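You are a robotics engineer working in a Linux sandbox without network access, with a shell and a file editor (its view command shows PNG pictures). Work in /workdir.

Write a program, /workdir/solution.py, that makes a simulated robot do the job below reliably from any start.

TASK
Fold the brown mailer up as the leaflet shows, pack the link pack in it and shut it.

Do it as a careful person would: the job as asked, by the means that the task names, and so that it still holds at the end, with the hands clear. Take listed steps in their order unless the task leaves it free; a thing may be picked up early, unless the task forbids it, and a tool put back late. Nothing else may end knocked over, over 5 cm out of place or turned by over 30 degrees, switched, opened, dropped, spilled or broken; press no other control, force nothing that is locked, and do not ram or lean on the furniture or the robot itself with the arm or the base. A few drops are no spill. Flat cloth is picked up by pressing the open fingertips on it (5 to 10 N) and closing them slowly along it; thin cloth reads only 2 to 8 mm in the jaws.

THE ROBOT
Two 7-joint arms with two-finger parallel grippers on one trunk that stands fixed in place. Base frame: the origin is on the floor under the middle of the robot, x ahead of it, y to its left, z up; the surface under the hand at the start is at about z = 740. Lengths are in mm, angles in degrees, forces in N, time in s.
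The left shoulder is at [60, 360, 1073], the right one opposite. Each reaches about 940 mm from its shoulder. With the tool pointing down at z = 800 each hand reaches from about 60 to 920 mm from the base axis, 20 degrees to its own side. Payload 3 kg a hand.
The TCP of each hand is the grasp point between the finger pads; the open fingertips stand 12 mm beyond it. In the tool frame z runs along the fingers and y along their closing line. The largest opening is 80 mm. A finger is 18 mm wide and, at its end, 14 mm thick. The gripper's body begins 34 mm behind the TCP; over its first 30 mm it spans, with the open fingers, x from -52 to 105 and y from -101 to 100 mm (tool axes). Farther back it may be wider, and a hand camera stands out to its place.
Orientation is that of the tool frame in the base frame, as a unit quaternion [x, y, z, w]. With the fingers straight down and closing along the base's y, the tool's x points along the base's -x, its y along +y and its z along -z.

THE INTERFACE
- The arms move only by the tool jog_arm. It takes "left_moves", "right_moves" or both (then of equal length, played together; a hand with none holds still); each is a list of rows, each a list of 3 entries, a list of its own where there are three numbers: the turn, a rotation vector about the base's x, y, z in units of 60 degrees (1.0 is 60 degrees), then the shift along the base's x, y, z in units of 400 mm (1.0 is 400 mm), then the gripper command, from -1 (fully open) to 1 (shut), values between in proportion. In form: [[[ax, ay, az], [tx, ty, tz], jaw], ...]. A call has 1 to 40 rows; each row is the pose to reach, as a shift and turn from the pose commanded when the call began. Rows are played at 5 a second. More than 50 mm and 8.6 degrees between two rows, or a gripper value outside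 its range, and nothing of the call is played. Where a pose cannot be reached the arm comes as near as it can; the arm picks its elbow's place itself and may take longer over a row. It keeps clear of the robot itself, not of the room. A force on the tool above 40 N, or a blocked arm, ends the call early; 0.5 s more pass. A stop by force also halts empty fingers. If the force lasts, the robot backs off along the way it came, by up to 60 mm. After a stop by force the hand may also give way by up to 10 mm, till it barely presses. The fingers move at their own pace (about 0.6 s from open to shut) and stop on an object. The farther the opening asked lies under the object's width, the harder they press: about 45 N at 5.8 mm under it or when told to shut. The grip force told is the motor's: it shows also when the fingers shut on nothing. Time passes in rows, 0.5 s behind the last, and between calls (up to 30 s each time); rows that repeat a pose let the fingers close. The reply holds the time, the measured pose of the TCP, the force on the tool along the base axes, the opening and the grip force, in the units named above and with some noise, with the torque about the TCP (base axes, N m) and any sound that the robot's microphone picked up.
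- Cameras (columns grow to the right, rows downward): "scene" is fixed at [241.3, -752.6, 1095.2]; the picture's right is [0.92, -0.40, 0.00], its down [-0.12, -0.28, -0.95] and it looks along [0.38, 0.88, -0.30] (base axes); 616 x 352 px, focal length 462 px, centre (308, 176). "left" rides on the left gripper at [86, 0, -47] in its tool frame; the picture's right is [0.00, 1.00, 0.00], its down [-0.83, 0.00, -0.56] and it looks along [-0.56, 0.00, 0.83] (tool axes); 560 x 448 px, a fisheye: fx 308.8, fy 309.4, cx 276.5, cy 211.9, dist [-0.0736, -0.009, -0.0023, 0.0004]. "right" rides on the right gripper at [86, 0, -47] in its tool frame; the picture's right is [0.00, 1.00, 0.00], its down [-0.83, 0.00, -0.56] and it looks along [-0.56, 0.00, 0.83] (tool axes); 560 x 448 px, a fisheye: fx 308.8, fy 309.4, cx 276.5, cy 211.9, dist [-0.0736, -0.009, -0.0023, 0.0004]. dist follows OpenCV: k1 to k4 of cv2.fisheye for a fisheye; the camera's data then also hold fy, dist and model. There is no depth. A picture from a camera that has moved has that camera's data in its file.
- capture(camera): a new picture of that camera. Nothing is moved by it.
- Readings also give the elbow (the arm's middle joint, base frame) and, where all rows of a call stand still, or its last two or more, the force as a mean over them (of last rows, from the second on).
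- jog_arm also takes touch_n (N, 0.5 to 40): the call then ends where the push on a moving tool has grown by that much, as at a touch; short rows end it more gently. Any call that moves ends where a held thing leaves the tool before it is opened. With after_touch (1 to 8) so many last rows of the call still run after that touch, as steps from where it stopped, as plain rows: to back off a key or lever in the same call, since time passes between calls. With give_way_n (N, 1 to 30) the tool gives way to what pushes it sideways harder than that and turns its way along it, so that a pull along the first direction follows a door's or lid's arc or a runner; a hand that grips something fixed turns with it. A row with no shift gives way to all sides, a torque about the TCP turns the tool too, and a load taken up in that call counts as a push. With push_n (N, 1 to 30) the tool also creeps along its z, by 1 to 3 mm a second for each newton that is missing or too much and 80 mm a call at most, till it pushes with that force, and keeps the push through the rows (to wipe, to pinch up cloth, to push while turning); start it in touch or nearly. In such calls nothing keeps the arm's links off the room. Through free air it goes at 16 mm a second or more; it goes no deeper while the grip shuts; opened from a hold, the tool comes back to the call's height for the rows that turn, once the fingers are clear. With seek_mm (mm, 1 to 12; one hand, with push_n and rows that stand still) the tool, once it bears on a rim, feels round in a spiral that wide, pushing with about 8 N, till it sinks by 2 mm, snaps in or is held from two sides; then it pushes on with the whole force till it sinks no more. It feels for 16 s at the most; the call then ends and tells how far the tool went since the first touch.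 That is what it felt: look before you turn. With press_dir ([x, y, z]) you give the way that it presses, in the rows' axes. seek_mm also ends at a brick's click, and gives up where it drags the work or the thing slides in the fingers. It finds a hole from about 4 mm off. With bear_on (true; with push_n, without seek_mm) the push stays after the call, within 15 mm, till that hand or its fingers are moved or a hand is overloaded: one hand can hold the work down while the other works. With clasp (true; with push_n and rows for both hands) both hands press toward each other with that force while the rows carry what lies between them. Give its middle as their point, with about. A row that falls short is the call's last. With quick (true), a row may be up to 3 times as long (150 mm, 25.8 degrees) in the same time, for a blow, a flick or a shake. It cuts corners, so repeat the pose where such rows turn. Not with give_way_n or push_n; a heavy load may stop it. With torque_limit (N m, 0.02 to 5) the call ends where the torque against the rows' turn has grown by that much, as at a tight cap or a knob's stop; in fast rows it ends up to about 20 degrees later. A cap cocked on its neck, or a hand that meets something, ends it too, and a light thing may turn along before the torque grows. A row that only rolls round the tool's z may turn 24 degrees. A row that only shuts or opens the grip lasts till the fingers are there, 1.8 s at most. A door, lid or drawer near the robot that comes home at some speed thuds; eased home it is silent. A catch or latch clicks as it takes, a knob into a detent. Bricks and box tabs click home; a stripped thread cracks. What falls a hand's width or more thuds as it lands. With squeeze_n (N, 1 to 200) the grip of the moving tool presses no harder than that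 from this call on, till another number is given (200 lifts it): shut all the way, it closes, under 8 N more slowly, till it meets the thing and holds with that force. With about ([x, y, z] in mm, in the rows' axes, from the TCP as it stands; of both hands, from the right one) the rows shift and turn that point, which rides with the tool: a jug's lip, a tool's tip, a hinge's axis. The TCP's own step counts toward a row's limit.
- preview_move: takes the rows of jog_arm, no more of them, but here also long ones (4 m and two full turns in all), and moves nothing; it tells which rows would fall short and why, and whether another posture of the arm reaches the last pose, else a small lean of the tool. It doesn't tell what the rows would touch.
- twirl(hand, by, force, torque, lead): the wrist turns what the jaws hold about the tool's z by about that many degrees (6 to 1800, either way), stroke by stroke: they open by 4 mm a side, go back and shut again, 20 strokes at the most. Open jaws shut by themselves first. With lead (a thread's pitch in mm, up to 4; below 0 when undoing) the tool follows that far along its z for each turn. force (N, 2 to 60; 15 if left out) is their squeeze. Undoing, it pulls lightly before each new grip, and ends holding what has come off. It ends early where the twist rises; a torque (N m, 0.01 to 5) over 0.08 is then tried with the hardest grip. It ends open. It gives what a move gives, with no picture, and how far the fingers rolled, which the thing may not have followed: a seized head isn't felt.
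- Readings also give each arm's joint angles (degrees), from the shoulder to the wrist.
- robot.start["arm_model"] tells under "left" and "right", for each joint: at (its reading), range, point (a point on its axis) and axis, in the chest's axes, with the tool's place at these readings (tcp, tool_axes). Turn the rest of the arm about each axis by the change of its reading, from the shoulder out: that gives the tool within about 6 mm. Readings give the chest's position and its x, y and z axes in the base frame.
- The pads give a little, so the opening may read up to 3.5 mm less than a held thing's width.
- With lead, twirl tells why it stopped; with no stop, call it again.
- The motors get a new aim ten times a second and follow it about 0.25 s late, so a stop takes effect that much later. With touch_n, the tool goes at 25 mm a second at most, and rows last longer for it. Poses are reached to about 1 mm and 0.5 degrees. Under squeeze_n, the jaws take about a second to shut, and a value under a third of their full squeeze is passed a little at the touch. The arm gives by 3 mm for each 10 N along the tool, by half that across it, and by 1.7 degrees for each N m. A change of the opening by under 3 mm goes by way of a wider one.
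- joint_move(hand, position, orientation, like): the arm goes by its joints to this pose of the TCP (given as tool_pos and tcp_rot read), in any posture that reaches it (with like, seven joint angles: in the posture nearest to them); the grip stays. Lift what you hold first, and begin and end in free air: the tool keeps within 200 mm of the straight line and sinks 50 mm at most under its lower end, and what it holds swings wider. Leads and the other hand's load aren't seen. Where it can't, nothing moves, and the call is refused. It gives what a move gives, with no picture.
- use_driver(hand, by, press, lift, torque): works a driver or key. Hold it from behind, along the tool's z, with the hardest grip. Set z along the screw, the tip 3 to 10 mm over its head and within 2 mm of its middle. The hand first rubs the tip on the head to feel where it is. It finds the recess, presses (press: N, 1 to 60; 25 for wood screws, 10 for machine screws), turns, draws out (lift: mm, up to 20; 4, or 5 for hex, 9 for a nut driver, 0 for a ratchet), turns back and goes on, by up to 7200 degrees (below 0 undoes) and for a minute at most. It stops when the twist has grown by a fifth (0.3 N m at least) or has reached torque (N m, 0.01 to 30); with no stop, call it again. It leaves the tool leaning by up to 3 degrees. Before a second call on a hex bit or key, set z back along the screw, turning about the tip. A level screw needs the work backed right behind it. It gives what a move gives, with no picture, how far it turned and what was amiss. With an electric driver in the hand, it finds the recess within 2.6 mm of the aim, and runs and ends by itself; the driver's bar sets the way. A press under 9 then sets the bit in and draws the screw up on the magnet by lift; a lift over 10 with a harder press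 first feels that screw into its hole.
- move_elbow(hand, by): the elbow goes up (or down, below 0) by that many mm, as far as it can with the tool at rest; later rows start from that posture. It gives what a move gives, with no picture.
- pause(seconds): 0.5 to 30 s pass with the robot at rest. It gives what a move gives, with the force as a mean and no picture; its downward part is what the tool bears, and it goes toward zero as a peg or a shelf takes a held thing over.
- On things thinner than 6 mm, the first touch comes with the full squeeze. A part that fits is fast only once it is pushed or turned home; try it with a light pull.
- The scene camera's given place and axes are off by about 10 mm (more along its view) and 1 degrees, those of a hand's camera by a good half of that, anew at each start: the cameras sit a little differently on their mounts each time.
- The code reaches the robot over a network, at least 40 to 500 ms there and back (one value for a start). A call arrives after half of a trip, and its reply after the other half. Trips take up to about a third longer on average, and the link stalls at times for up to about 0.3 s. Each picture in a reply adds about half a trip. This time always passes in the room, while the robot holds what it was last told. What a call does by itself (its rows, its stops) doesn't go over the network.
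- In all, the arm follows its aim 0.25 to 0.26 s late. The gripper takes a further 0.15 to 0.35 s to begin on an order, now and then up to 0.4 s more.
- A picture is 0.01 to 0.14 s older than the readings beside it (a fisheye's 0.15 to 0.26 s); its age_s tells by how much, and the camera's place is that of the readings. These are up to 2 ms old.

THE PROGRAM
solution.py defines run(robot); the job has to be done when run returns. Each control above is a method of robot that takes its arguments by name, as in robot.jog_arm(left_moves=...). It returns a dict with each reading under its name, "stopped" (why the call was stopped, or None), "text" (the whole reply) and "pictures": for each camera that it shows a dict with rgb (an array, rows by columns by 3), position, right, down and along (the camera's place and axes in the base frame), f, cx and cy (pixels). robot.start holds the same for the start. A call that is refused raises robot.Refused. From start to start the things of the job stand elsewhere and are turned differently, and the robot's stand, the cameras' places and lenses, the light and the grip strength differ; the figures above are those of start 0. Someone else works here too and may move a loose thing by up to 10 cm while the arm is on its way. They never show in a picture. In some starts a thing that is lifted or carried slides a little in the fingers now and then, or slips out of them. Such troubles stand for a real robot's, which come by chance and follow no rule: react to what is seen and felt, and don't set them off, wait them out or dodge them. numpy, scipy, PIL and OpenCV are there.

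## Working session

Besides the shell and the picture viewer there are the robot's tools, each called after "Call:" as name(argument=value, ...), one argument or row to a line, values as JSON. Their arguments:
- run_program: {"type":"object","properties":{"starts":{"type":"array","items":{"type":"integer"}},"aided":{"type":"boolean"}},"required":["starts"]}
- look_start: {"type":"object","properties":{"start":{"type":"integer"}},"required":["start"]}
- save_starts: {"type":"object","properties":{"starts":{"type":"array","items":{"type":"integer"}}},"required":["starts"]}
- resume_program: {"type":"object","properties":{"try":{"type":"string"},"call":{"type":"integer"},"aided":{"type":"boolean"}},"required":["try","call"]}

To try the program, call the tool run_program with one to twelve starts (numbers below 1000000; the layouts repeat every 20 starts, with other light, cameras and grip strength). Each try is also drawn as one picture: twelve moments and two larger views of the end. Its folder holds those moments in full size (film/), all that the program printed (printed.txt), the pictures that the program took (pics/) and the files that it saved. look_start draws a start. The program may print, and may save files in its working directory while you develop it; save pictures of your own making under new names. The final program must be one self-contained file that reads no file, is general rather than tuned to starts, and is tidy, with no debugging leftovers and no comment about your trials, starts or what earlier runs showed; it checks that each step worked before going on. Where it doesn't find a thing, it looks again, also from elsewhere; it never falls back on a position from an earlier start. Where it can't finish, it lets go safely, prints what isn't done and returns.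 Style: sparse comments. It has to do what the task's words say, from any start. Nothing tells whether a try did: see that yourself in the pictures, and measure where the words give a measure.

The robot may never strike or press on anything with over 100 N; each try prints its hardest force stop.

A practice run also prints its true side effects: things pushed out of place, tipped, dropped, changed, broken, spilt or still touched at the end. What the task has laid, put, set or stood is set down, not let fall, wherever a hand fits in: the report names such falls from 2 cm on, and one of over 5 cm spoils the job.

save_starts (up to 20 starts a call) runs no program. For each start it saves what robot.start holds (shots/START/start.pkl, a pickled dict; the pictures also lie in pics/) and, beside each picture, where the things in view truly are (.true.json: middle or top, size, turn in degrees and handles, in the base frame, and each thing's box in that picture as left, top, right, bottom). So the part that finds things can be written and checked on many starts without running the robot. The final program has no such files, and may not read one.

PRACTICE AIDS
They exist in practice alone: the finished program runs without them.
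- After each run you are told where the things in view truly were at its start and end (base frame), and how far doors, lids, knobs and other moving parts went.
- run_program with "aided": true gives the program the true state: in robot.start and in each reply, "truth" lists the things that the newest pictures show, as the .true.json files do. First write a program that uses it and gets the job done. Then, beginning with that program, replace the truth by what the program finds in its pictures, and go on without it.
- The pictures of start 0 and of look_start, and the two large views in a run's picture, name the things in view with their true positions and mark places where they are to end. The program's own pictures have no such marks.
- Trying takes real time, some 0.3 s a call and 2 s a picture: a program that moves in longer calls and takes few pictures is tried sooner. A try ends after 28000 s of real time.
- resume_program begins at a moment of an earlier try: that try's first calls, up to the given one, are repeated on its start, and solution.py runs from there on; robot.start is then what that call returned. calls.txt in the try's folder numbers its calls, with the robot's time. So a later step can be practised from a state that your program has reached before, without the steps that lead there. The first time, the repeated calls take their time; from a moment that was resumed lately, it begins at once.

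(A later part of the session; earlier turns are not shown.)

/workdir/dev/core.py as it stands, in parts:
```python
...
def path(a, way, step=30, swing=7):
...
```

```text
truly, parts that move: brown mailer left front ear turns from 90 (shut) to 0 (open) degrees: -0 at the start, -65.2 to 160.4 on the way, 89.4 at the end; brown mailer right lid wing turns from 90 (shut) to 0 (open) degrees: 0 at the start, 0 to 165.2 on the way, 90.9 at the end; brown mailer front wall turns from 90 (shut) to 0 (open) degrees: 0 at the start, 0 to 156.8 on the way, 85.3 at the end; brown mailer right back ear turns from 90 (shut) to 0 (open) degrees: 0 at the start, -45.1 to 172 on the way, 89.4 at the end; brown mailer tuck flap turns from 90 (shut) to 0 (open) degrees: -0 at the start, -0.5 to 110 on the way, 88.4 at the end; brown mailer left wall top turns from 90 (shut) to 0 (open) degrees: 0 at the start, -0.5 to 98.9 on the way, 90.4 at the end; brown mailer left outer wall turns from 90 (shut) to 0 (open) degrees: -0 at the start, -0 to 90.6 on the way, 89.4 at the end; brown mailer left inner wall turns from 90 (shut) to 0 (open) degrees: 0 at the start, 0 to 109.2 on the way, 88.8 at the end

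start 113: the program ran to its end; ended at 750 s after 394 calls; force stops 0; side effects: none; picture: runs/065_start113/film.png
truly, at the start (base frame, mm): brown mailer middle [512.0, -30.0, 741.0], turned -72.0 degrees; link pack middle [412.0, 262.0, 755.0], turned -37.0 degrees; brown mailer inside top [516.0, -29.0, 743.0], turned -72.0 degrees; brown mailer right inner wall middle [561.0, -184.0, 741.0], turned to 0.0 degrees (shut 90.0, open 0.0); brown mailer right wall top middle [553.0, -159.0, 741.0], turned to -0.0 degrees (shut 90.0, open 0.0); brown mailer right outer wall middle [545.0, -133.0, 741.0], turned to -0.0 degrees (shut 90.0, open 0.0); brown mailer right front ear middle [472.0, -150.0, 741.0], turned to -0.0 degrees (shut 90.0, open 0.0); brown mailer right back ear middle [614.0, -105.0, 741.0], turned to 0.0 degrees (shut 90.0, open 0.0); brown mailer front wall middle [440.0, -53.0, 741.0], turned to 0.0 degrees (shut 90.0, open 0.0); brown mailer right lid wing middle [682.0, -69.0, 741.0], turned to 0.0 degrees (shut 90.0, open 0.0); brown mailer back wall middle [584.0, -7.0, 741.0], turned to -0.0 degrees (shut 90.0, open 0.0); leaflet middle [840.0, -104.0, 873.0], turned -105.0 degrees; brown mailer left inner wall middle [463.0, 123.0, 741.0], turned to 0.0 degrees (shut 90.0, open 0.0); brown mailer lid middle [654.0, 15.0, 741.0], turned to -0.0 degrees (shut 90.0, open 0.0); brown mailer left back ear middle [552.0, 89.0, 741.0], turned to 0.0 degrees (shut 90.0, open 0.0); brown mailer left wall top middle [471.0, 98.0, 741.0], turned to -0.0 degrees (shut 90.0, open 0.0)
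truly, at the end (base frame, mm): brown mailer inside top [481.0, -71.0, 743.0], turned -92.0 degrees; brown mailer right wall top middle [475.0, -151.0, 789.0], turned to 95.1 degrees (shut 90.0, open 0.0); brown mailer right outer wall middle [475.0, -154.0, 766.0], turned to 89.4 degrees (shut 90.0, open 0.0); brown mailer right front ear middle [444.0, -150.0, 766.0], turned to 89.4 degrees (shut 90.0, open 0.0); brown mailer right lid wing middle [476.0, -143.0, 770.0], turned to 90.6 degrees (shut 90.0, open 0.0); brown mailer right inner wall middle [475.0, -147.0, 766.0], turned to 84.0 degrees (shut 90.0, open 0.0); brown mailer left wall top middle [480.0, 9.0, 790.0], turned to 90.0 degrees (shut 90.0, open 0.0); brown mailer lid middle [478.0, -71.0, 787.0], turned to 91.7 degrees (shut 90.0, open 0.0); brown mailer left front ear middle [449.0, 10.0, 766.0], turned to 89.4 degrees (shut 90.0, open 0.0); brown mailer left outer wall middle [480.0, 13.0, 766.0], turned to 89.4 degrees (shut 90.0, open 0.0); brown mailer front wall middle [424.0, -69.0, 765.0], turned to 85.3 degrees (shut 90.0, open 0.0); brown mailer tuck flap middle [429.0, -69.0, 764.0], turned to 87.5 degrees (shut 90.0, open 0.0); brown mailer left inner wall middle [480.0, 6.0, 766.0], turned to 89.2 degrees (shut 90.0, open 0.0); brown mailer left lid wing middle [480.0, 1.0, 770.0], turned to 89.7 degrees (shut 90.0, open 0.0); brown mailer back wall middle [529.0, -72.0, 766.0], turned to 90.9 degrees (shut 90.0, open 0.0)
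truly, parts that move: brown mailer right inner wall turns from 90 (shut) to 0 (open) degrees: 0 at the start, 0 to 109.1 on the way, 84 at the end; brown mailer right wall top turns from 90 (shut) to 0 (open) degrees: -0 at the start, -0.4 to 98.5 on the way, 95.1 at the end; brown mailer right outer wall turns from 90 (shut) to 0 (open) degrees: -0 at the start, -0 to 90.6 on the way, 89.4 at the end; brown mailer right front ear turns from 90 (shut) to 0 (open) degrees: -0 at the start, -65.8 to 168.8 on the way, 89.4 at the end; brown mailer right back ear turns from 90 (shut) to 0 (open) degrees: 0 at the start, -52.8 to 171.1 on the way, 89.4 at the end; brown mailer front wall turns from 90 (shut) to 0 (open) degrees: 0 at the start, 0 to 157.1 on the way, 85.3 at the end; brown mailer right lid wing turns from 90 (shut) to 0 (open) degrees: 0 at the start, -0.1 to 164.1 on the way, 90.6 at the end; brown mailer back wall turns from 90 (shut) to 0 (open) degrees: -0 at the start, -0 to 155.5 on the way, 90.9 at the end

start 114: the program ran to its end; ended at 733 s after 351 calls; force stops 0; side effects: none; picture: runs/065_start114/film.png
truly, at the start (base frame, mm): brown mailer middle [414.0, -41.0, 741.0], turned 9.0 degrees; link pack middle [501.0, 265.0, 755.0], turned 70.0 degrees; brown mailer inside top [413.0, -37.0, 743.0], turned 9.0 degrees; brown mailer right lid wing middle [479.0, 121.0, 741.0], turned to 0.0 degrees (shut 90.0, open 0.0); brown mailer right front ear middle [526.0, -99.0, 741.0], turned to -0.0 degrees (shut 90.0, open 0.0); brown mailer tuck flap middle [381.0, 176.0, 741.0], turned to -0.0 degrees (shut 90.0, open 0.0); brown mailer right inner wall middle [573.0, -17.0, 741.0], turned to -0.0 degrees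 (shut 90.0, open 0.0); brown mailer lid middle [391.0, 107.0, 741.0], turned to -0.0 degrees (shut 90.0, open 0.0); brown mailer right wall top middle [547.0, -21.0, 741.0], turned to -0.0 degrees (shut 90.0, open 0.0); brown mailer right outer wall middle [520.0, -25.0, 741.0], turned to -0.0 degrees (shut 90.0, open 0.0); leaflet middle [755.0, 66.0, 873.0], turned -80.0 degrees; brown mailer right back ear middle [503.0, 48.0, 741.0], turned to 0.0 degrees (shut 90.0, open 0.0); brown mailer front wall middle [425.0, -115.0, 741.0], turned to 0.0 degrees (shut 90.0, open 0.0); brown mailer back wall middle [402.0, 34.0, 741.0], turned to -0.0 degrees (shut 90.0, open 0.0); brown mailer left lid wing middle [303.0, 95.0, 741.0], turned to 0.0 degrees (shut 90.0, open 0.0); brown mailer left front ear middle [324.0, -130.0, 741.0], turned to -0.0 degrees (shut 90.0, open 0.0)
truly, at the end (base frame, mm): brown mailer middle [426.0, -72.0, 741.0], turned -90.0 degrees; brown mailer inside top [430.0, -72.0, 743.0], turned -90.0 degrees; brown mailer right wall top middle [426.0, -152.0, 789.0], turned to 94.5 degrees (shut 90.0, open 0.0); brown mailer right outer wall middle [426.0, -155.0, 766.0], turned to 89.4 degrees (shut 90.0, open 0.0); brown mailer right lid wing middle [426.0, -144.0, 770.0], turned to 89.5 degrees (shut 90.0, open 0.0); brown mailer right inner wall middle [426.0, -148.0, 766.0], turned to 84.6 degrees (shut 90.0, open 0.0); brown mailer right front ear middle [395.0, -152.0, 766.0], turned to 89.4 degrees (shut 90.0, open 0.0); brown mailer lid middle [427.0, -72.0, 787.0], turned to 91.0 degrees (shut 90.0, open 0.0); brown mailer left wall top middle [427.0, 8.0, 790.0], turned to 90.4 degrees (shut 90.0, open 0.0); brown mailer left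 outer wall middle [427.0, 12.0, 766.0], turned to 89.4 degrees (shut 90.0, open 0.0); brown mailer back wall middle [477.0, -72.0, 766.0], turned to 91.6 degrees (shut 90.0, open 0.0); brown mailer left front ear middle [395.0, 8.0, 766.0], turned to 89.4 degrees (shut 90.0, open 0.0); brown mailer left inner wall middle [427.0, 5.0, 766.0], turned to 88.8 degrees (shut 90.0, open 0.0); brown mailer tuck flap middle [377.0, -72.0, 764.0], turned to 88.3 degrees (shut 90.0, open 0.0); brown mailer left lid wing middle [426.0, 1.0, 770.0], turned to 88.6 degrees (shut 90.0, open 0.0); brown mailer front wall middle [373.0, -72.0, 765.0], turned to 85.1 degrees (shut 90.0, open 0.0)
truly, parts that move: brown mailer right lid wing turns from 90 (shut) to 0 (open) degrees: 0 at the start, 0 to 161.6 on the way, 89.5 at the end; brown mailer right front ear turns from 90 (shut) to 0 (open) degrees: -0 at the start, -62.8 to 161.7 on the way, 89.4 at the end; brown mailer tuck flap turns from 90 (shut) to 0 (open) degrees: -0 at the start, -0.5 to 107.7 on the way, 88.3 at the end; brown mailer right inner wall turns from 90 (shut) to 0 (open) degrees: -0 at the start, -0 to 108.9 on the way, 84.6 at the end; brown mailer lid turns from 90 (shut) to 0 (open) degrees: -0 at the start, -83.2 to 91.1 on the way, 91 at the end; brown mailer right wall top turns from 90 (shut) to 0 (open) degrees: -0 at the start, -0.3 to 98.7 on the way, 94.5 at the end; brown mailer right outer wall turns from 90 (shut) to 0 (open) degrees: -0 at the start, -0 to 90.5 on the way, 89.4 at the end; brown mailer right back ear turns from 90 (shut) to 0 (open) degrees: 0 at the start, -48.7 to 170.4 on the way, 89.4 at the end

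start 115: the program ran to its end; ended at 790 s after 359 calls; force stops 0; side effects: none; picture: runs/065_start115/film.png
truly, at the start (base frame, mm): brown mailer middle [607.0, -3.0, 741.0], turned 154.0 degrees; link pack middle [517.0, 335.0, 755.0], turned 89.0 degrees; brown mailer inside top [605.0, -6.0, 743.0], turned 154.0 degrees; brown mailer lid middle [541.0, -137.0, 741.0], turned to -0.0 degrees (shut 90.0, open 0.0); brown mailer tuck flap middle [510.0, -200.0, 741.0], turned to -0.0 degrees (shut 90.0, open 0.0); brown mailer left lid wing middle [621.0, -177.0, 741.0], turned to 0.0 degrees (shut 90.0, open 0.0); brown mailer right lid wing middle [461.0, -98.0, 741.0], turned to 0.0 degrees (shut 90.0, open 0.0); brown mailer back wall middle [574.0, -70.0, 741.0], turned to -0.0 degrees (shut 90.0, open 0.0); brown mailer left back ear middle [666.0, -114.0, 741.0], turned to 0.0 degrees (shut 90.0, open 0.0); brown mailer right back ear middle [483.0, -24.0, 741.0], turned to 0.0 degrees (shut 90.0, open 0.0); brown mailer left outer wall middle [704.0, -50.0, 741.0], turned to -0.0 degrees (shut 90.0, open 0.0); brown mailer right outer wall middle [511.0, 45.0, 741.0], turned to -0.0 degrees (shut 90.0, open 0.0); brown mailer left wall top middle [728.0, -62.0, 741.0], turned to -0.0 degrees (shut 90.0, open 0.0); brown mailer right wall top middle [486.0, 57.0, 741.0], turned to -0.0 degrees (shut 90.0, open 0.0); brown mailer right front ear middle [549.0, 109.0, 741.0], turned to -0.0 degrees (shut 90.0, open 0.0); brown mailer left inner wall middle [752.0, -74.0, 741.0], turned to 0.0 degrees (shut 90.0, open 0.0)
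truly, at the end (base frame, mm): brown mailer inside top [478.0, -78.0, 743.0], turned -91.0 degrees; brown mailer right wall top middle [474.0, -158.0, 789.0], turned to 95.0 degrees (shut 90.0, open 0.0); brown mailer right outer wall middle [474.0, -161.0, 766.0], turned to 89.4 degrees (shut 90.0, open 0.0); brown mailer right front ear middle [442.0, -157.0, 766.0], turned to 89.4 degrees (shut 90.0, open 0.0); brown mailer right inner wall middle [474.0, -154.0, 766.0], turned to 84.1 degrees (shut 90.0, open 0.0); brown mailer right lid wing middle [474.0, -148.0, 770.0], turned to 94.0 degrees (shut 90.0, open 0.0); brown mailer lid middle [475.0, -78.0, 787.0], turned to 91.0 degrees (shut 90.0, open 0.0); brown mailer left wall top middle [475.0, 3.0, 790.0], turned to 90.5 degrees (shut 90.0, open 0.0); brown mailer front wall middle [421.0, -77.0, 765.0], turned to 85.3 degrees (shut 90.0, open 0.0); brown mailer tuck flap middle [425.0, -77.0, 765.0], turned to 88.4 degrees (shut 90.0, open 0.0); brown mailer back wall middle [525.0, -78.0, 766.0], turned to 91.6 degrees (shut 90.0, open 0.0); brown mailer left outer wall middle [475.0, 6.0, 766.0], turned to 89.4 degrees (shut 90.0, open 0.0); brown mailer left front ear middle [444.0, 3.0, 766.0], turned to 89.4 degrees (shut 90.0, open 0.0); brown mailer left inner wall middle [475.0, -1.0, 766.0], turned to 88.7 degrees (shut 90.0, open 0.0); brown mailer left lid wing middle [475.0, -6.0, 770.0], turned to 90.4 degrees (shut 90.0, open 0.0)
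truly, parts that move: brown mailer lid turns from 90 (shut) to 0 (open) degrees: -0 at the start, -84 to 91 on the way, 91 at the end; brown mailer tuck flap turns from 90 (shut) to 0 (open) degrees: -0 at the start, -0.2 to 109.9 on the way, 88.4 at the end; brown mailer left lid wing turns from 90 (shut) to 0 (open) degrees: 0 at the start, 0 to 163.6 on the way, 90.4 at the end; brown mailer right lid wing turns from 90 (shut) to 0 (open) degrees: 0 at the start, 0 to 172 on the way, 94 at the end; brown mailer back wall turns from 90 (shut) to 0 (open) degrees: -0 at the start, -0 to 152.8 on the way, 91.6 at the end; brown mailer left back ear turns from 90 (shut) to 0 (open) degrees: 0 at the start, -43.6 to 172 on the way, 89.4 at the end; brown mailer right back ear turns from 90 (shut) to 0 (open) degrees: 0 at the start, -43.6 to 170.3 on the way, 89.4 at the end; brown mailer left outer wall turns from 90 (shut) to 0 (open) degrees: -0 at the start, -0 to 90 on the way, 89.4 at the end

start 116: the program ran to its end; ended at 686 s after 350 calls; force stops 1, the hardest at 40 N; side effects: none; picture: runs/065_start116/film.png
truly, at the start (base frame, mm): brown mailer middle [464.0, -106.0, 741.0], turned -148.0 degrees; link pack middle [446.0, 184.0, 755.0], turned -1.0 degrees; brown mailer inside top [466.0, -109.0, 743.0], turned -148.0 degrees; brown mailer right lid wing middle [468.0, -281.0, 741.0], turned to 0.0 degrees (shut 90.0, open 0.0); brown mailer tuck flap middle [580.0, -293.0, 741.0], turned to -0.0 degrees (shut 90.0, open 0.0); brown mailer lid middle [543.0, -233.0, 741.0], turned to -0.0 degrees (shut 90.0, open 0.0); brown mailer right back ear middle [416.0, -222.0, 741.0], turned to 0.0 degrees (shut 90.0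, open 0.0); brown mailer back wall middle [504.0, -170.0, 741.0], turned to -0.0 degrees (shut 90.0, open 0.0); brown mailer left lid wing middle [619.0, -187.0, 741.0], turned to 0.0 degrees (shut 90.0, open 0.0); brown mailer right outer wall middle [373.0, -162.0, 741.0], turned to -0.0 degrees (shut 90.0, open 0.0); brown mailer right wall top middle [350.0, -177.0, 741.0], turned to -0.0 degrees (shut 90.0, open 0.0); brown mailer right inner wall middle [327.0, -191.0, 741.0], turned to 0.0 degrees (shut 90.0, open 0.0); brown mailer left back ear middle [590.0, -115.0, 741.0], turned to 0.0 degrees (shut 90.0, open 0.0); brown mailer left front ear middle [512.0, 11.0, 741.0], turned to -0.0 degrees (shut 90.0, open 0.0); brown mailer left inner wall middle [602.0, -21.0, 741.0], turned to 0.0 degrees (shut 90.0, open 0.0); brown mailer left wall top middle [579.0, -35.0, 741.0], turned to -0.0 degrees (shut 90.0, open 0.0)
truly, at the end (base frame, mm): brown mailer inside top [479.0, -73.0, 743.0], turned -91.0 degrees; brown mailer right wall top middle [474.0, -153.0, 790.0], turned to 90.6 degrees (shut 90.0, open 0.0); brown mailer right outer wall middle [474.0, -157.0, 766.0], turned to 89.4 degrees (shut 90.0, open 0.0); brown mailer right front ear middle [442.0, -153.0, 766.0], turned to 89.4 degrees (shut 90.0, open 0.0); brown mailer right lid wing middle [474.0, -146.0, 770.0], turned to 89.0 degrees (shut 90.0, open 0.0); brown mailer right inner wall middle [474.0, -150.0, 766.0], turned to 88.6 degrees (shut 90.0, open 0.0); brown mailer lid middle [475.0, -73.0, 787.0], turned to 91.0 degrees (shut 90.0, open 0.0); brown mailer left wall top middle [476.0, 7.0, 790.0], turned to 86.1 degrees (shut 90.0, open 0.0); brown mailer tuck flap middle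 [426.0, -73.0, 764.0], turned to 88.3 degrees (shut 90.0, open 0.0); brown mailer front wall middle [421.0, -73.0, 765.0], turned to 84.0 degrees (shut 90.0, open 0.0); brown mailer left outer wall middle [476.0, 10.0, 766.0], turned to 89.4 degrees (shut 90.0, open 0.0); brown mailer left front ear middle [444.0, 7.0, 766.0], turned to 89.4 degrees (shut 90.0, open 0.0); brown mailer left inner wall middle [476.0, 3.0, 767.0], turned to 93.0 degrees (shut 90.0, open 0.0); brown mailer back wall middle [526.0, -74.0, 766.0], turned to 91.6 degrees (shut 90.0, open 0.0); brown mailer left lid wing middle [475.0, -1.0, 770.0], turned to 88.6 degrees (shut 90.0, open 0.0)
truly, parts that move: brown mailer right lid wing turns from 90 (shut) to 0 (open) degrees: 0 at the start, 0 to 163.6 on the way, 89 at the end; brown mailer tuck flap turns from 90 (shut) to 0 (open) degrees: -0 at the start, -1.2 to 110 on the way, 88.3 at the end; brown mailer lid turns from 90 (shut) to 0 (open) degrees: -0 at the start, -84 to 91.1 on the way, 91 at the end; brown mailer right back ear turns from 90 (shut) to 0 (open) degrees: 0 at the start, -54.5 to 167.8 on the way, 89.4 at the end; brown mailer back wall turns from 90 (shut) to 0 (open) degrees: -0 at the start, -0 to 155.6 on the way, 91.6 at the end; brown mailer left lid wing turns from 90 (shut) to 0 (open) degrees: 0 at the start, -0.4 to 161.6 on the way, 88.6 at the end; brown mailer right outer wall turns from 90 (shut) to 0 (open) degrees: -0 at the start, -0 to 90.5 on the way, 89.4 at the end; brown mailer right wall top turns from 90 (shut) to 0 (open) degrees: -0 at the start, -0.4 to 98.7 on the way, 90.6 at the end

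start 117: the program ran to its end; ended at 678 s after 356 calls; force stops 0; side effects: none; picture: runs/065_start117/film.png
truly, at the start (base frame, mm): brown mailer middle [598.0, -18.0, 742.0], turned -131.0 degrees; link pack middle [580.0, 339.0, 755.0], turned -104.0 degrees; brown mailer inside top [601.0, -20.0, 743.0], turned -131.0 degrees; brown mailer right back ear middle [586.0, -143.0, 742.0], turned to -0.0 degrees (shut 90.0, open 0.0); brown mailer right lid wing middle [652.0, -184.0, 742.0], turned to 0.0 degrees (shut 90.0, open 0.0); brown mailer back wall middle [654.0, -68.0, 742.0], turned to 0.0 degrees (shut 90.0, open 0.0); brown mailer right outer wall middle [527.0, -99.0, 742.0], turned to -0.0 degrees (shut 90.0, open 0.0); brown mailer right wall top middle [509.0, -119.0, 742.0], turned to -0.0 degrees (shut 90.0, open 0.0); brown mailer lid middle [710.0, -116.0, 742.0], turned to -0.0 degrees (shut 90.0, open 0.0); brown mailer right inner wall middle [491.0, -139.0, 742.0], turned to -0.0 degrees (shut 90.0, open 0.0); brown mailer tuck flap middle [763.0, -163.0, 741.0], turned to 0.0 degrees (shut 90.0, open 0.0); brown mailer right front ear middle [475.0, -46.0, 742.0], turned to -0.0 degrees (shut 90.0, open 0.0); brown mailer left lid wing middle [770.0, -50.0, 742.0], turned to 0.0 degrees (shut 90.0, open 0.0); brown mailer front wall middle [541.0, 32.0, 742.0], turned to 0.0 degrees (shut 90.0, open 0.0); brown mailer left back ear middle [721.0, 10.0, 742.0], turned to 0.0 degrees (shut 90.0, open 0.0); brown mailer left outer wall middle [668.0, 63.0, 742.0], turned to -0.0 degrees (shut 90.0, open 0.0)
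truly, at the end (base frame, mm): brown mailer inside top [482.0, -71.0, 743.0], turned -89.0 degrees; brown mailer right wall top middle [479.0, -152.0, 789.0], turned to 94.9 degrees (shut 90.0, open 0.0); brown mailer right front ear middle [447.0, -152.0, 766.0], turned to 89.4 degrees (shut 90.0, open 0.0); brown mailer right outer wall middle [479.0, -155.0, 766.0], turned to 89.4 degrees (shut 90.0, open 0.0); brown mailer right lid wing middle [478.0, -142.0, 770.0], turned to 92.7 degrees (shut 90.0, open 0.0); brown mailer right inner wall middle [479.0, -148.0, 766.0], turned to 84.2 degrees (shut 90.0, open 0.0); brown mailer left wall top middle [477.0, 9.0, 790.0], turned to 90.2 degrees (shut 90.0, open 0.0); brown mailer lid middle [478.0, -71.0, 787.0], turned to 91.0 degrees (shut 90.0, open 0.0); brown mailer left outer wall middle [477.0, 12.0, 766.0], turned to 89.4 degrees (shut 90.0, open 0.0); brown mailer front wall middle [424.0, -72.0, 765.0], turned to 85.2 degrees (shut 90.0, open 0.0); brown mailer tuck flap middle [429.0, -72.0, 765.0], turned to 88.4 degrees (shut 90.0, open 0.0); brown mailer left front ear middle [446.0, 9.0, 766.0], turned to 89.4 degrees (shut 90.0, open 0.0); brown mailer left inner wall middle [477.0, 5.0, 766.0], turned to 89.0 degrees (shut 90.0, open 0.0); brown mailer left lid wing middle [477.0, 1.0, 770.0], turned to 88.6 degrees (shut 90.0, open 0.0); brown mailer back wall middle [529.0, -71.0, 766.0], turned to 91.6 degrees (shut 90.0, open 0.0)
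truly, parts that move: brown mailer right back ear turns from 90 (shut) to 0 (open) degrees: -0 at the start, -55.7 to 172 on the way, 89.4 at the end; brown mailer right lid wing turns from 90 (shut) to 0 (open) degrees: 0 at the start, 0 to 166.4 on the way, 92.7 at the end; brown mailer back wall turns from 90 (shut) to 0 (open) degrees: 0 at the start, 0 to 156.1 on the way, 91.6 at the end; brown mailer right outer wall turns from 90 (shut) to 0 (open) degrees: -0 at the start, -0 to 90.6 on the way, 89.4 at the end; brown mailer right wall top turns from 90 (shut) to 0 (open) degrees: -0 at the start, -0.4 to 98.7 on the way, 94.9 at the end; brown mailer lid turns from 90 (shut) to 0 (open) degrees: -0 at the start, -83.7 to 91 on the way, 91 at the end; brown mailer right inner wall turns from 90 (shut) to 0 (open) degrees: -0 at the start, -0 to 109.1 on the way, 84.2 at the end; brown mailer tuck flap turns from 90 (shut) to 0 (open) degrees: 0 at the start, -0.6 to 110.5 on the way, 88.4 at the end

start 118: the program ran to its end; ended at 814 s after 358 calls; force stops 0; side effects: none; picture: runs/065_start118/film.png
truly, at the start (base frame, mm): brown mailer middle [521.0, -39.0, 741.0], turned 167.0 degrees; link pack middle [502.0, 355.0, 755.0], turned -78.0 degrees; brown mailer inside top [520.0, -43.0, 743.0], turned 167.0 degrees; brown mailer left back ear middle [603.0, -134.0, 741.0], turned to 0.0 degrees (shut 90.0, open 0.0); brown mailer left lid wing middle [573.0, -206.0, 741.0], turned to 0.0 degrees (shut 90.0, open 0.0); brown mailer left outer wall middle [625.0, -64.0, 741.0], turned to -0.0 degrees (shut 90.0, open 0.0); brown mailer left wall top middle [652.0, -70.0, 741.0], turned to -0.0 degrees (shut 90.0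, open 0.0); brown mailer back wall middle [503.0, -113.0, 741.0], turned to -0.0 degrees (shut 90.0, open 0.0); brown mailer left inner wall middle [678.0, -76.0, 741.0], turned to 0.0 degrees (shut 90.0, open 0.0); brown mailer lid middle [486.0, -184.0, 741.0], turned to -0.0 degrees (shut 90.0, open 0.0); brown mailer left front ear middle [637.0, 10.0, 741.0], turned to -0.0 degrees (shut 90.0, open 0.0); brown mailer tuck flap middle [470.0, -253.0, 741.0], turned to -0.0 degrees (shut 90.0, open 0.0); brown mailer front wall middle [538.0, 34.0, 741.0], turned to 0.0 degrees (shut 90.0, open 0.0); brown mailer right lid wing middle [399.0, -165.0, 741.0], turned to 0.0 degrees (shut 90.0, open 0.0); brown mailer right back ear middle [404.0, -88.0, 741.0], turned to 0.0 degrees (shut 90.0, open 0.0); brown mailer right outer wall middle [416.0, -14.0, 741.0], turned to -0.0 degrees (shut 90.0, open 0.0)
truly, at the end (base frame, mm): brown mailer inside top [480.0, -76.0, 743.0], turned -91.0 degrees; brown mailer right wall top middle [475.0, -157.0, 789.0], turned to 92.3 degrees (shut 90.0, open 0.0); brown mailer right outer wall middle [475.0, -160.0, 766.0], turned to 89.4 degrees (shut 90.0, open 0.0); brown mailer right front ear middle [444.0, -156.0, 766.0], turned to 89.4 degrees (shut 90.0, open 0.0); brown mailer right lid wing middle [475.0, -148.0, 770.0], turned to 89.8 degrees (shut 90.0, open 0.0); brown mailer right inner wall middle [475.0, -153.0, 766.0], turned to 86.8 degrees (shut 90.0, open 0.0); brown mailer lid middle [476.0, -76.0, 787.0], turned to 90.9 degrees (shut 90.0, open 0.0); brown mailer left wall top middle [477.0, 4.0, 790.0], turned to 90.3 degrees (shut 90.0, open 0.0); brown mailer tuck flap middle [427.0, -76.0, 765.0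], turned to 88.4 degrees (shut 90.0, open 0.0); brown mailer front wall middle [423.0, -76.0, 765.0], turned to 84.6 degrees (shut 90.0, open 0.0); brown mailer left outer wall middle [477.0, 7.0, 766.0], turned to 89.4 degrees (shut 90.0, open 0.0); brown mailer left front ear middle [446.0, 4.0, 766.0], turned to 89.4 degrees (shut 90.0, open 0.0); brown mailer back wall middle [527.0, -77.0, 766.0], turned to 91.6 degrees (shut 90.0, open 0.0); brown mailer left inner wall middle [477.0, 0.0, 766.0], turned to 88.8 degrees (shut 90.0, open 0.0); brown mailer left lid wing middle [477.0, -5.0, 770.0], turned to 92.7 degrees (shut 90.0, open 0.0)
truly, parts that move: brown mailer left back ear turns from 90 (shut) to 0 (open) degrees: 0 at the start, -51 to 172 on the way, 89.4 at the end; brown mailer left lid wing turns from 90 (shut) to 0 (open) degrees: 0 at the start, 0 to 172 on the way, 92.7 at the end; brown mailer left outer wall turns from 90 (shut) to 0 (open) degrees: -0 at the start, -0 to 90.5 on the way, 89.4 at the end; brown mailer left wall top turns from 90 (shut) to 0 (open) degrees: -0 at the start, -0.4 to 98.6 on the way, 90.3 at the end; brown mailer back wall turns from 90 (shut) to 0 (open) degrees: -0 at the start, -0 to 154.8 on the way, 91.6 at the end; brown mailer left inner wall turns from 90 (shut) to 0 (open) degrees: 0 at the start, 0 to 108.8 on the way, 88.8 at the end; brown mailer lid turns from 90 (shut) to 0 (open) degrees: -0 at the start, -82.4 to 91 on the way, 90.9 at the end; brown mailer left front ear turns from 90 (shut) to 0 (open) degrees: -0 at the start, -58.9 to 160.4 on the way, 89.4 at the end

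start 119: the program ran to its end; ended at 716 s after 353 calls; force stops 0; side effects: none; picture: runs/065_start119/film.png
truly, at the start (base frame, mm): brown mailer middle [479.0, 0.0, 741.0], turned 94.0 degrees; link pack middle [473.0, 294.0, 755.0], turned -28.0 degrees; brown mailer inside top [475.0, 0.0, 743.0], turned 94.0 degrees; brown mailer left front ear middle [560.0, -97.0, 741.0], turned to -0.0 degrees (shut 90.0, open 0.0); brown mailer left wall top middle [489.0, -135.0, 741.0], turned to -0.0 degrees (shut 90.0, open 0.0); brown mailer left outer wall middle [487.0, -107.0, 741.0], turned to -0.0 degrees (shut 90.0, open 0.0); brown mailer left inner wall middle [490.0, -161.0, 741.0], turned to 0.0 degrees (shut 90.0, open 0.0); brown mailer front wall middle [554.0, 5.0, 741.0], turned to 0.0 degrees (shut 90.0, open 0.0); brown mailer left back ear middle [412.0, -107.0, 741.0], turned to 0.0 degrees (shut 90.0, open 0.0); leaflet middle [816.0, -56.0, 873.0], turned -99.0 degrees; brown mailer back wall middle [404.0, -5.0, 741.0], turned to -0.0 degrees (shut 90.0, open 0.0); brown mailer left lid wing middle [335.0, -99.0, 741.0], turned to 0.0 degrees (shut 90.0, open 0.0); brown mailer right front ear middle [547.0, 107.0, 741.0], turned to -0.0 degrees (shut 90.0, open 0.0); brown mailer right inner wall middle [469.0, 161.0, 741.0], turned to 0.0 degrees (shut 90.0, open 0.0); brown mailer right outer wall middle [472.0, 107.0, 741.0], turned to -0.0 degrees (shut 90.0, open 0.0); brown mailer lid middle [330.0, -10.0, 741.0], turned to -0.0 degrees (shut 90.0, open 0.0)
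truly, at the end (base frame, mm): brown mailer middle [473.0, -77.0, 741.0], turned -90.0 degrees; brown mailer inside top [477.0, -77.0, 743.0], turned -90.0 degrees; brown mailer right wall top middle [473.0, -158.0, 789.0], turned to 94.7 degrees (shut 90.0, open 0.0); brown mailer right outer wall middle [473.0, -161.0, 766.0], turned to 89.4 degrees (shut 90.0, open 0.0); brown mailer right front ear middle [442.0, -158.0, 766.0], turned to 89.4 degrees (shut 90.0, open 0.0); brown mailer right inner wall middle [473.0, -154.0, 766.0], turned to 84.4 degrees (shut 90.0, open 0.0); brown mailer right lid wing middle [473.0, -148.0, 770.0], turned to 93.8 degrees (shut 90.0, open 0.0); brown mailer lid middle [473.0, -77.0, 787.0], turned to 91.0 degrees (shut 90.0, open 0.0); brown mailer left wall top middle [473.0, 3.0, 790.0], turned to 86.0 degrees (shut 90.0, open 0.0); brown mailer front wall middle [420.0, -78.0, 765.0], turned to 85.2 degrees (shut 90.0, open 0.0); brown mailer tuck flap middle [424.0, -78.0, 764.0], turned to 88.3 degrees (shut 90.0, open 0.0); brown mailer back wall middle [524.0, -77.0, 766.0], turned to 91.6 degrees (shut 90.0, open 0.0); brown mailer left outer wall middle [473.0, 6.0, 766.0], turned to 89.4 degrees (shut 90.0, open 0.0); brown mailer left front ear middle [441.0, 3.0, 766.0], turned to 89.4 degrees (shut 90.0, open 0.0); brown mailer left inner wall middle [473.0, -1.0, 767.0], turned to 93.1 degrees (shut 90.0, open 0.0); brown mailer left lid wing middle [472.0, -5.0, 770.0], turned to 88.6 degrees (shut 90.0, open 0.0)
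truly, parts that move: brown mailer left front ear turns from 90 (shut) to 0 (open) degrees: -0 at the start, -58 to 162.9 on the way, 89.4 at the end; brown mailer left wall top turns from 90 (shut) to 0 (open) degrees: -0 at the start, -0.3 to 98.5 on the way, 86 at the end; brown mailer left outer wall turns from 90 (shut) to 0 (open) degrees: -0 at the start, -0 to 90.6 on the way, 89.4 at the end; brown mailer left inner wall turns from 90 (shut) to 0 (open) degrees: 0 at the start, 0 to 108.5 on the way, 93.1 at the end; brown mailer front wall turns from 90 (shut) to 0 (open) degrees: 0 at the start, 0 to 154.8 on the way, 85.2 at the end; brown mailer left back ear turns from 90 (shut) to 0 (open) degrees: 0 at the start, -46.9 to 165.3 on the way, 89.4 at the end; brown mailer back wall turns from 90 (shut) to 0 (open) degrees: -0 at the start, -0 to 153.9 on the way, 91.6 at the end; brown mailer left lid wing turns from 90 (shut) to 0 (open) degrees: 0 at the start, 0 to 160.3 on the way, 88.6 at the end
```

```bash
cd /workdir && for s in runs/065_start1*; do echo "== $s $(wc -c < $s/printed.txt)"; cat $s/printed.txt; done; python3 dev/proof.py 065; cat dev/proof.py; head -30 runs/065_start116/calls.txt
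```

```text
== runs/065_start110 0
== runs/065_start111 0
== runs/065_start112 0
== runs/065_start113 0
== runs/065_start114 0
== runs/065_start115 0
== runs/065_start116 0
== runs/065_start117 0
== runs/065_start118 0
== runs/065_start119 0
import sys,glob,cv2,numpy as np,os
rows=[]
for run in sorted(glob.glob('/workdir/runs/'+sys.argv[1]+'*')):
    L=sorted(glob.glob(run+'/pics/*left*.png')); R=sorted(glob.glob(run+'/pics/*right*.png'))
    a=cv2.imread(L[-3])[40:400,60:500]; F=sorted(glob.glob(run+'/film/*')); b=cv2.imread([f for f in F if 'scene' in f or True][11]); b=b[b.shape[0]//3:,b.shape[1]//4:]
    im=np.hstack([cv2.resize(a,(196,160)),cv2.resize(b,(316,160))]); im=np.clip(im*(150/np.percentile(im,85)),0,255).astype(np.uint8)
    cv2.putText(im,os.path.basename(run)[4:],(3,14),0,.5,(0,255,255),1); rows.append(im)
while len(rows)%2: rows.append(rows[0]*0)
cv2.imwrite('/workdir/dev/t.png',np.vstack([np.hstack(rows[i:i+2]) for i in range(0,len(rows),2)]))
1 1.9 s joint_move
2 3.5 s joint_move
3 3.6 s capture
4 3.8 s capture
5 13.5 s joint_move
6 16.0 s joint_move
7 16.1 s capture
8 19.1 s joint_move
9 19.1 s capture
10 21.8 s joint_move
11 24.2 s joint_move
12 24.3 s capture
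13 27.3 s joint_move
14 27.4 s capture
15 30.3 s joint_move
16 40.6 s joint_move
17 43.6 s joint_move
18 43.7 s capture
19 43.9 s capture
20 47.4 s jog_arm
21 49.0 s jog_arm
22 50.6 s jog_arm
23 53.8 s jog_arm
24 54.6 s jog_arm
25 56.4 s jog_arm
26 57.9 s jog_arm
27 58.0 s capture
28 58.4 s capture
29 61.8 s jog_arm
30 63.0 s jog_arm
```

View /workdir/dev/t.png

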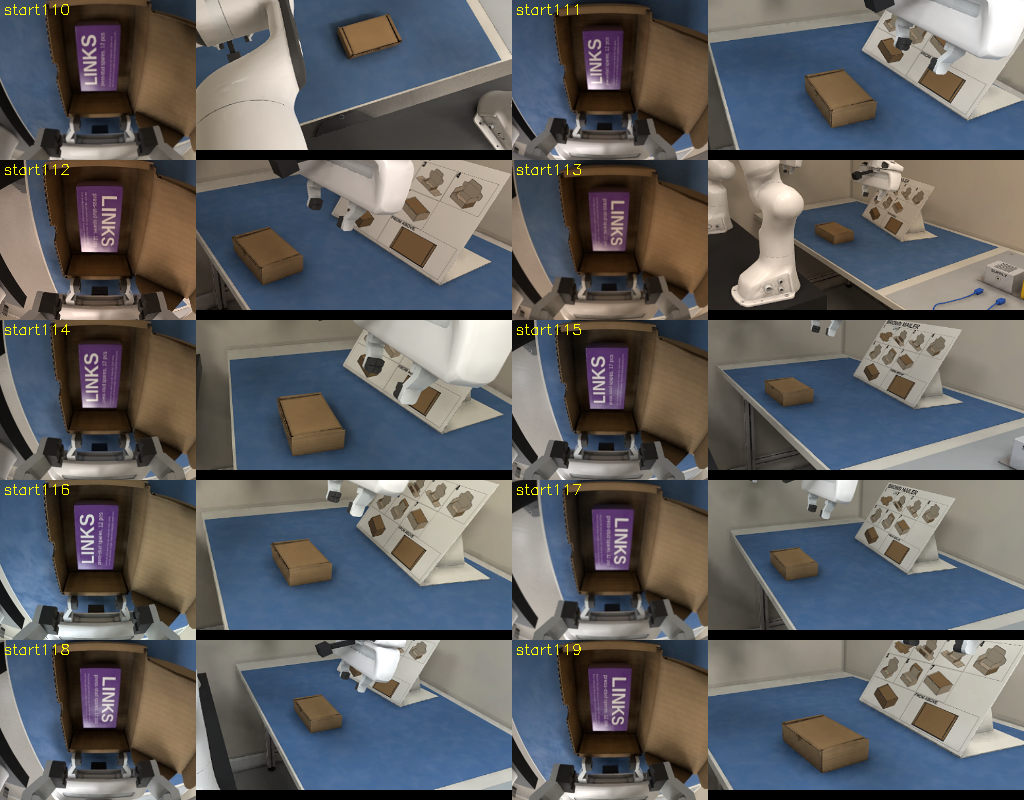

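```bash
cd /workdir && python3 - <<'E'
import glob,difflib,os
def seq(r):
    return [l.split(None,3) for l in open(r+'/calls.txt')]
runs=sorted(glob.glob('runs/06[45]_start1*'))
for r in runs:
    s=seq(r)
    caps=[int(x[0]) for x in s if x[3].strip().startswith('capture')]
    odd=[' '.join(x).strip() for x in s if len(x[3].split())>1]
    print(os.path.basename(r),len(s),len(caps),odd[:3])
ref=[x[3].strip() for x in seq('runs/065_start114')]
for n in ['064_start102','064_start106','065_start112','065_start113','065_start116']:
    s=seq('runs/'+n); b=[x[3].strip() for x in s]
    print(n)
    for op,i1,i2,j1,j2 in difflib.SequenceMatcher(None,ref,b,autojunk=False).get_opcodes():
        if op!='equal' and abs((j2-j1)-(i2-i1))>=3: print('  ',op,i1,i2,'->',j1,j2,'t',s[min(j1,len(s)-1)][1],''.join(k[0] if k!='joint_move' else 'J' for k in b[j1:j2]))
E
ls runs/065_start116 runs/065_start113/pics | head -80
```

```text
064_start100 361 86 []
064_start101 354 86 []
064_start102 396 94 []
064_start103 351 86 []
064_start104 354 86 []
064_start105 347 86 []
064_start106 353 86 []
064_start107 359 86 []
064_start108 356 86 []
064_start109 347 86 []
065_start110 358 86 []
065_start111 358 86 []
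065_start112 380 86 []
065_start113 394 93 []
065_start114 351 86 []
065_start115 359 86 []
065_start116 350 86 []
065_start117 356 86 []
065_start118 358 86 []
065_start119 353 86 []
064_start102
   insert 54 54 -> 58 93 t 130.3 jjccJjjjjjjjJJjjjccjjjjjJjJJJccJJcc
   replace 190 191 -> 229 241 t 480.0 jjjjjjjjjjjj
   delete 236 242 -> 287 287 t 585.7 
064_start106
   insert 47 47 -> 49 54 t 111.2 jjjJJ
   delete 236 241 -> 244 244 t 529.4 
065_start112
   insert 36 36 -> 36 40 t 78.3 jjjj
   insert 201 201 -> 206 221 t 459.2 jjjjjjjjjjjjjjj
   insert 236 236 -> 257 266 t 556.3 jjjjjjjjj
065_start113
   insert 36 36 -> 39 43 t 73.7 jjjj
   insert 45 45 -> 52 55 t 105.7 jjJ
   replace 190 191 -> 199 205 t 401.3 jjjjjj
   insert 330 330 -> 345 373 t 653.8 jjJjJJJcccJccjjjJcjjjjjcjjjj
065_start116
   insert 47 47 -> 45 50 t 100.0 jjjJJ
   delete 236 242 -> 241 241 t 488.8 
runs/065_start113/pics:
000_left.json
000_left.png
000_right.json
000_right.png
000_scene.json
000_scene.png
006_left.json
006_left.png
007_right.json
007_right.png
011_left.json
011_left.png
014_left.json
014_left.png
018_right.json
018_right.png
020_right.json
020_right.png
027_left.json
027_left.png
028_right.json
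028_right.png
038_left.json
038_left.png
039_right.json
039_right.png
055_left.json
055_left.png
056_right.json
056_right.png
074_left.json
074_left.png
075_right.json
075_right.png
078_left.json
078_left.png
079_right.json
079_right.png
084_left.json
084_left.png
085_right.json
085_right.png
102_left.json
102_left.png
103_right.json
103_right.png
117_left.json
117_left.png
118_right.json
118_right.png
135_left.json
135_left.png
136_right.json
136_right.png
138_left.json
138_left.png
139_right.json
139_right.png
144_left.json
144_left.png
145_right.json
145_right.png
147_left.json
147_left.png
148_right.json
148_right.png
170_left.json
170_left.png
171_right.json
171_right.png
179_left.json
179_left.png
180_right.json
180_right.png
184_left.json
184_left.png
185_right.json
185_right.png
187_left.json
```

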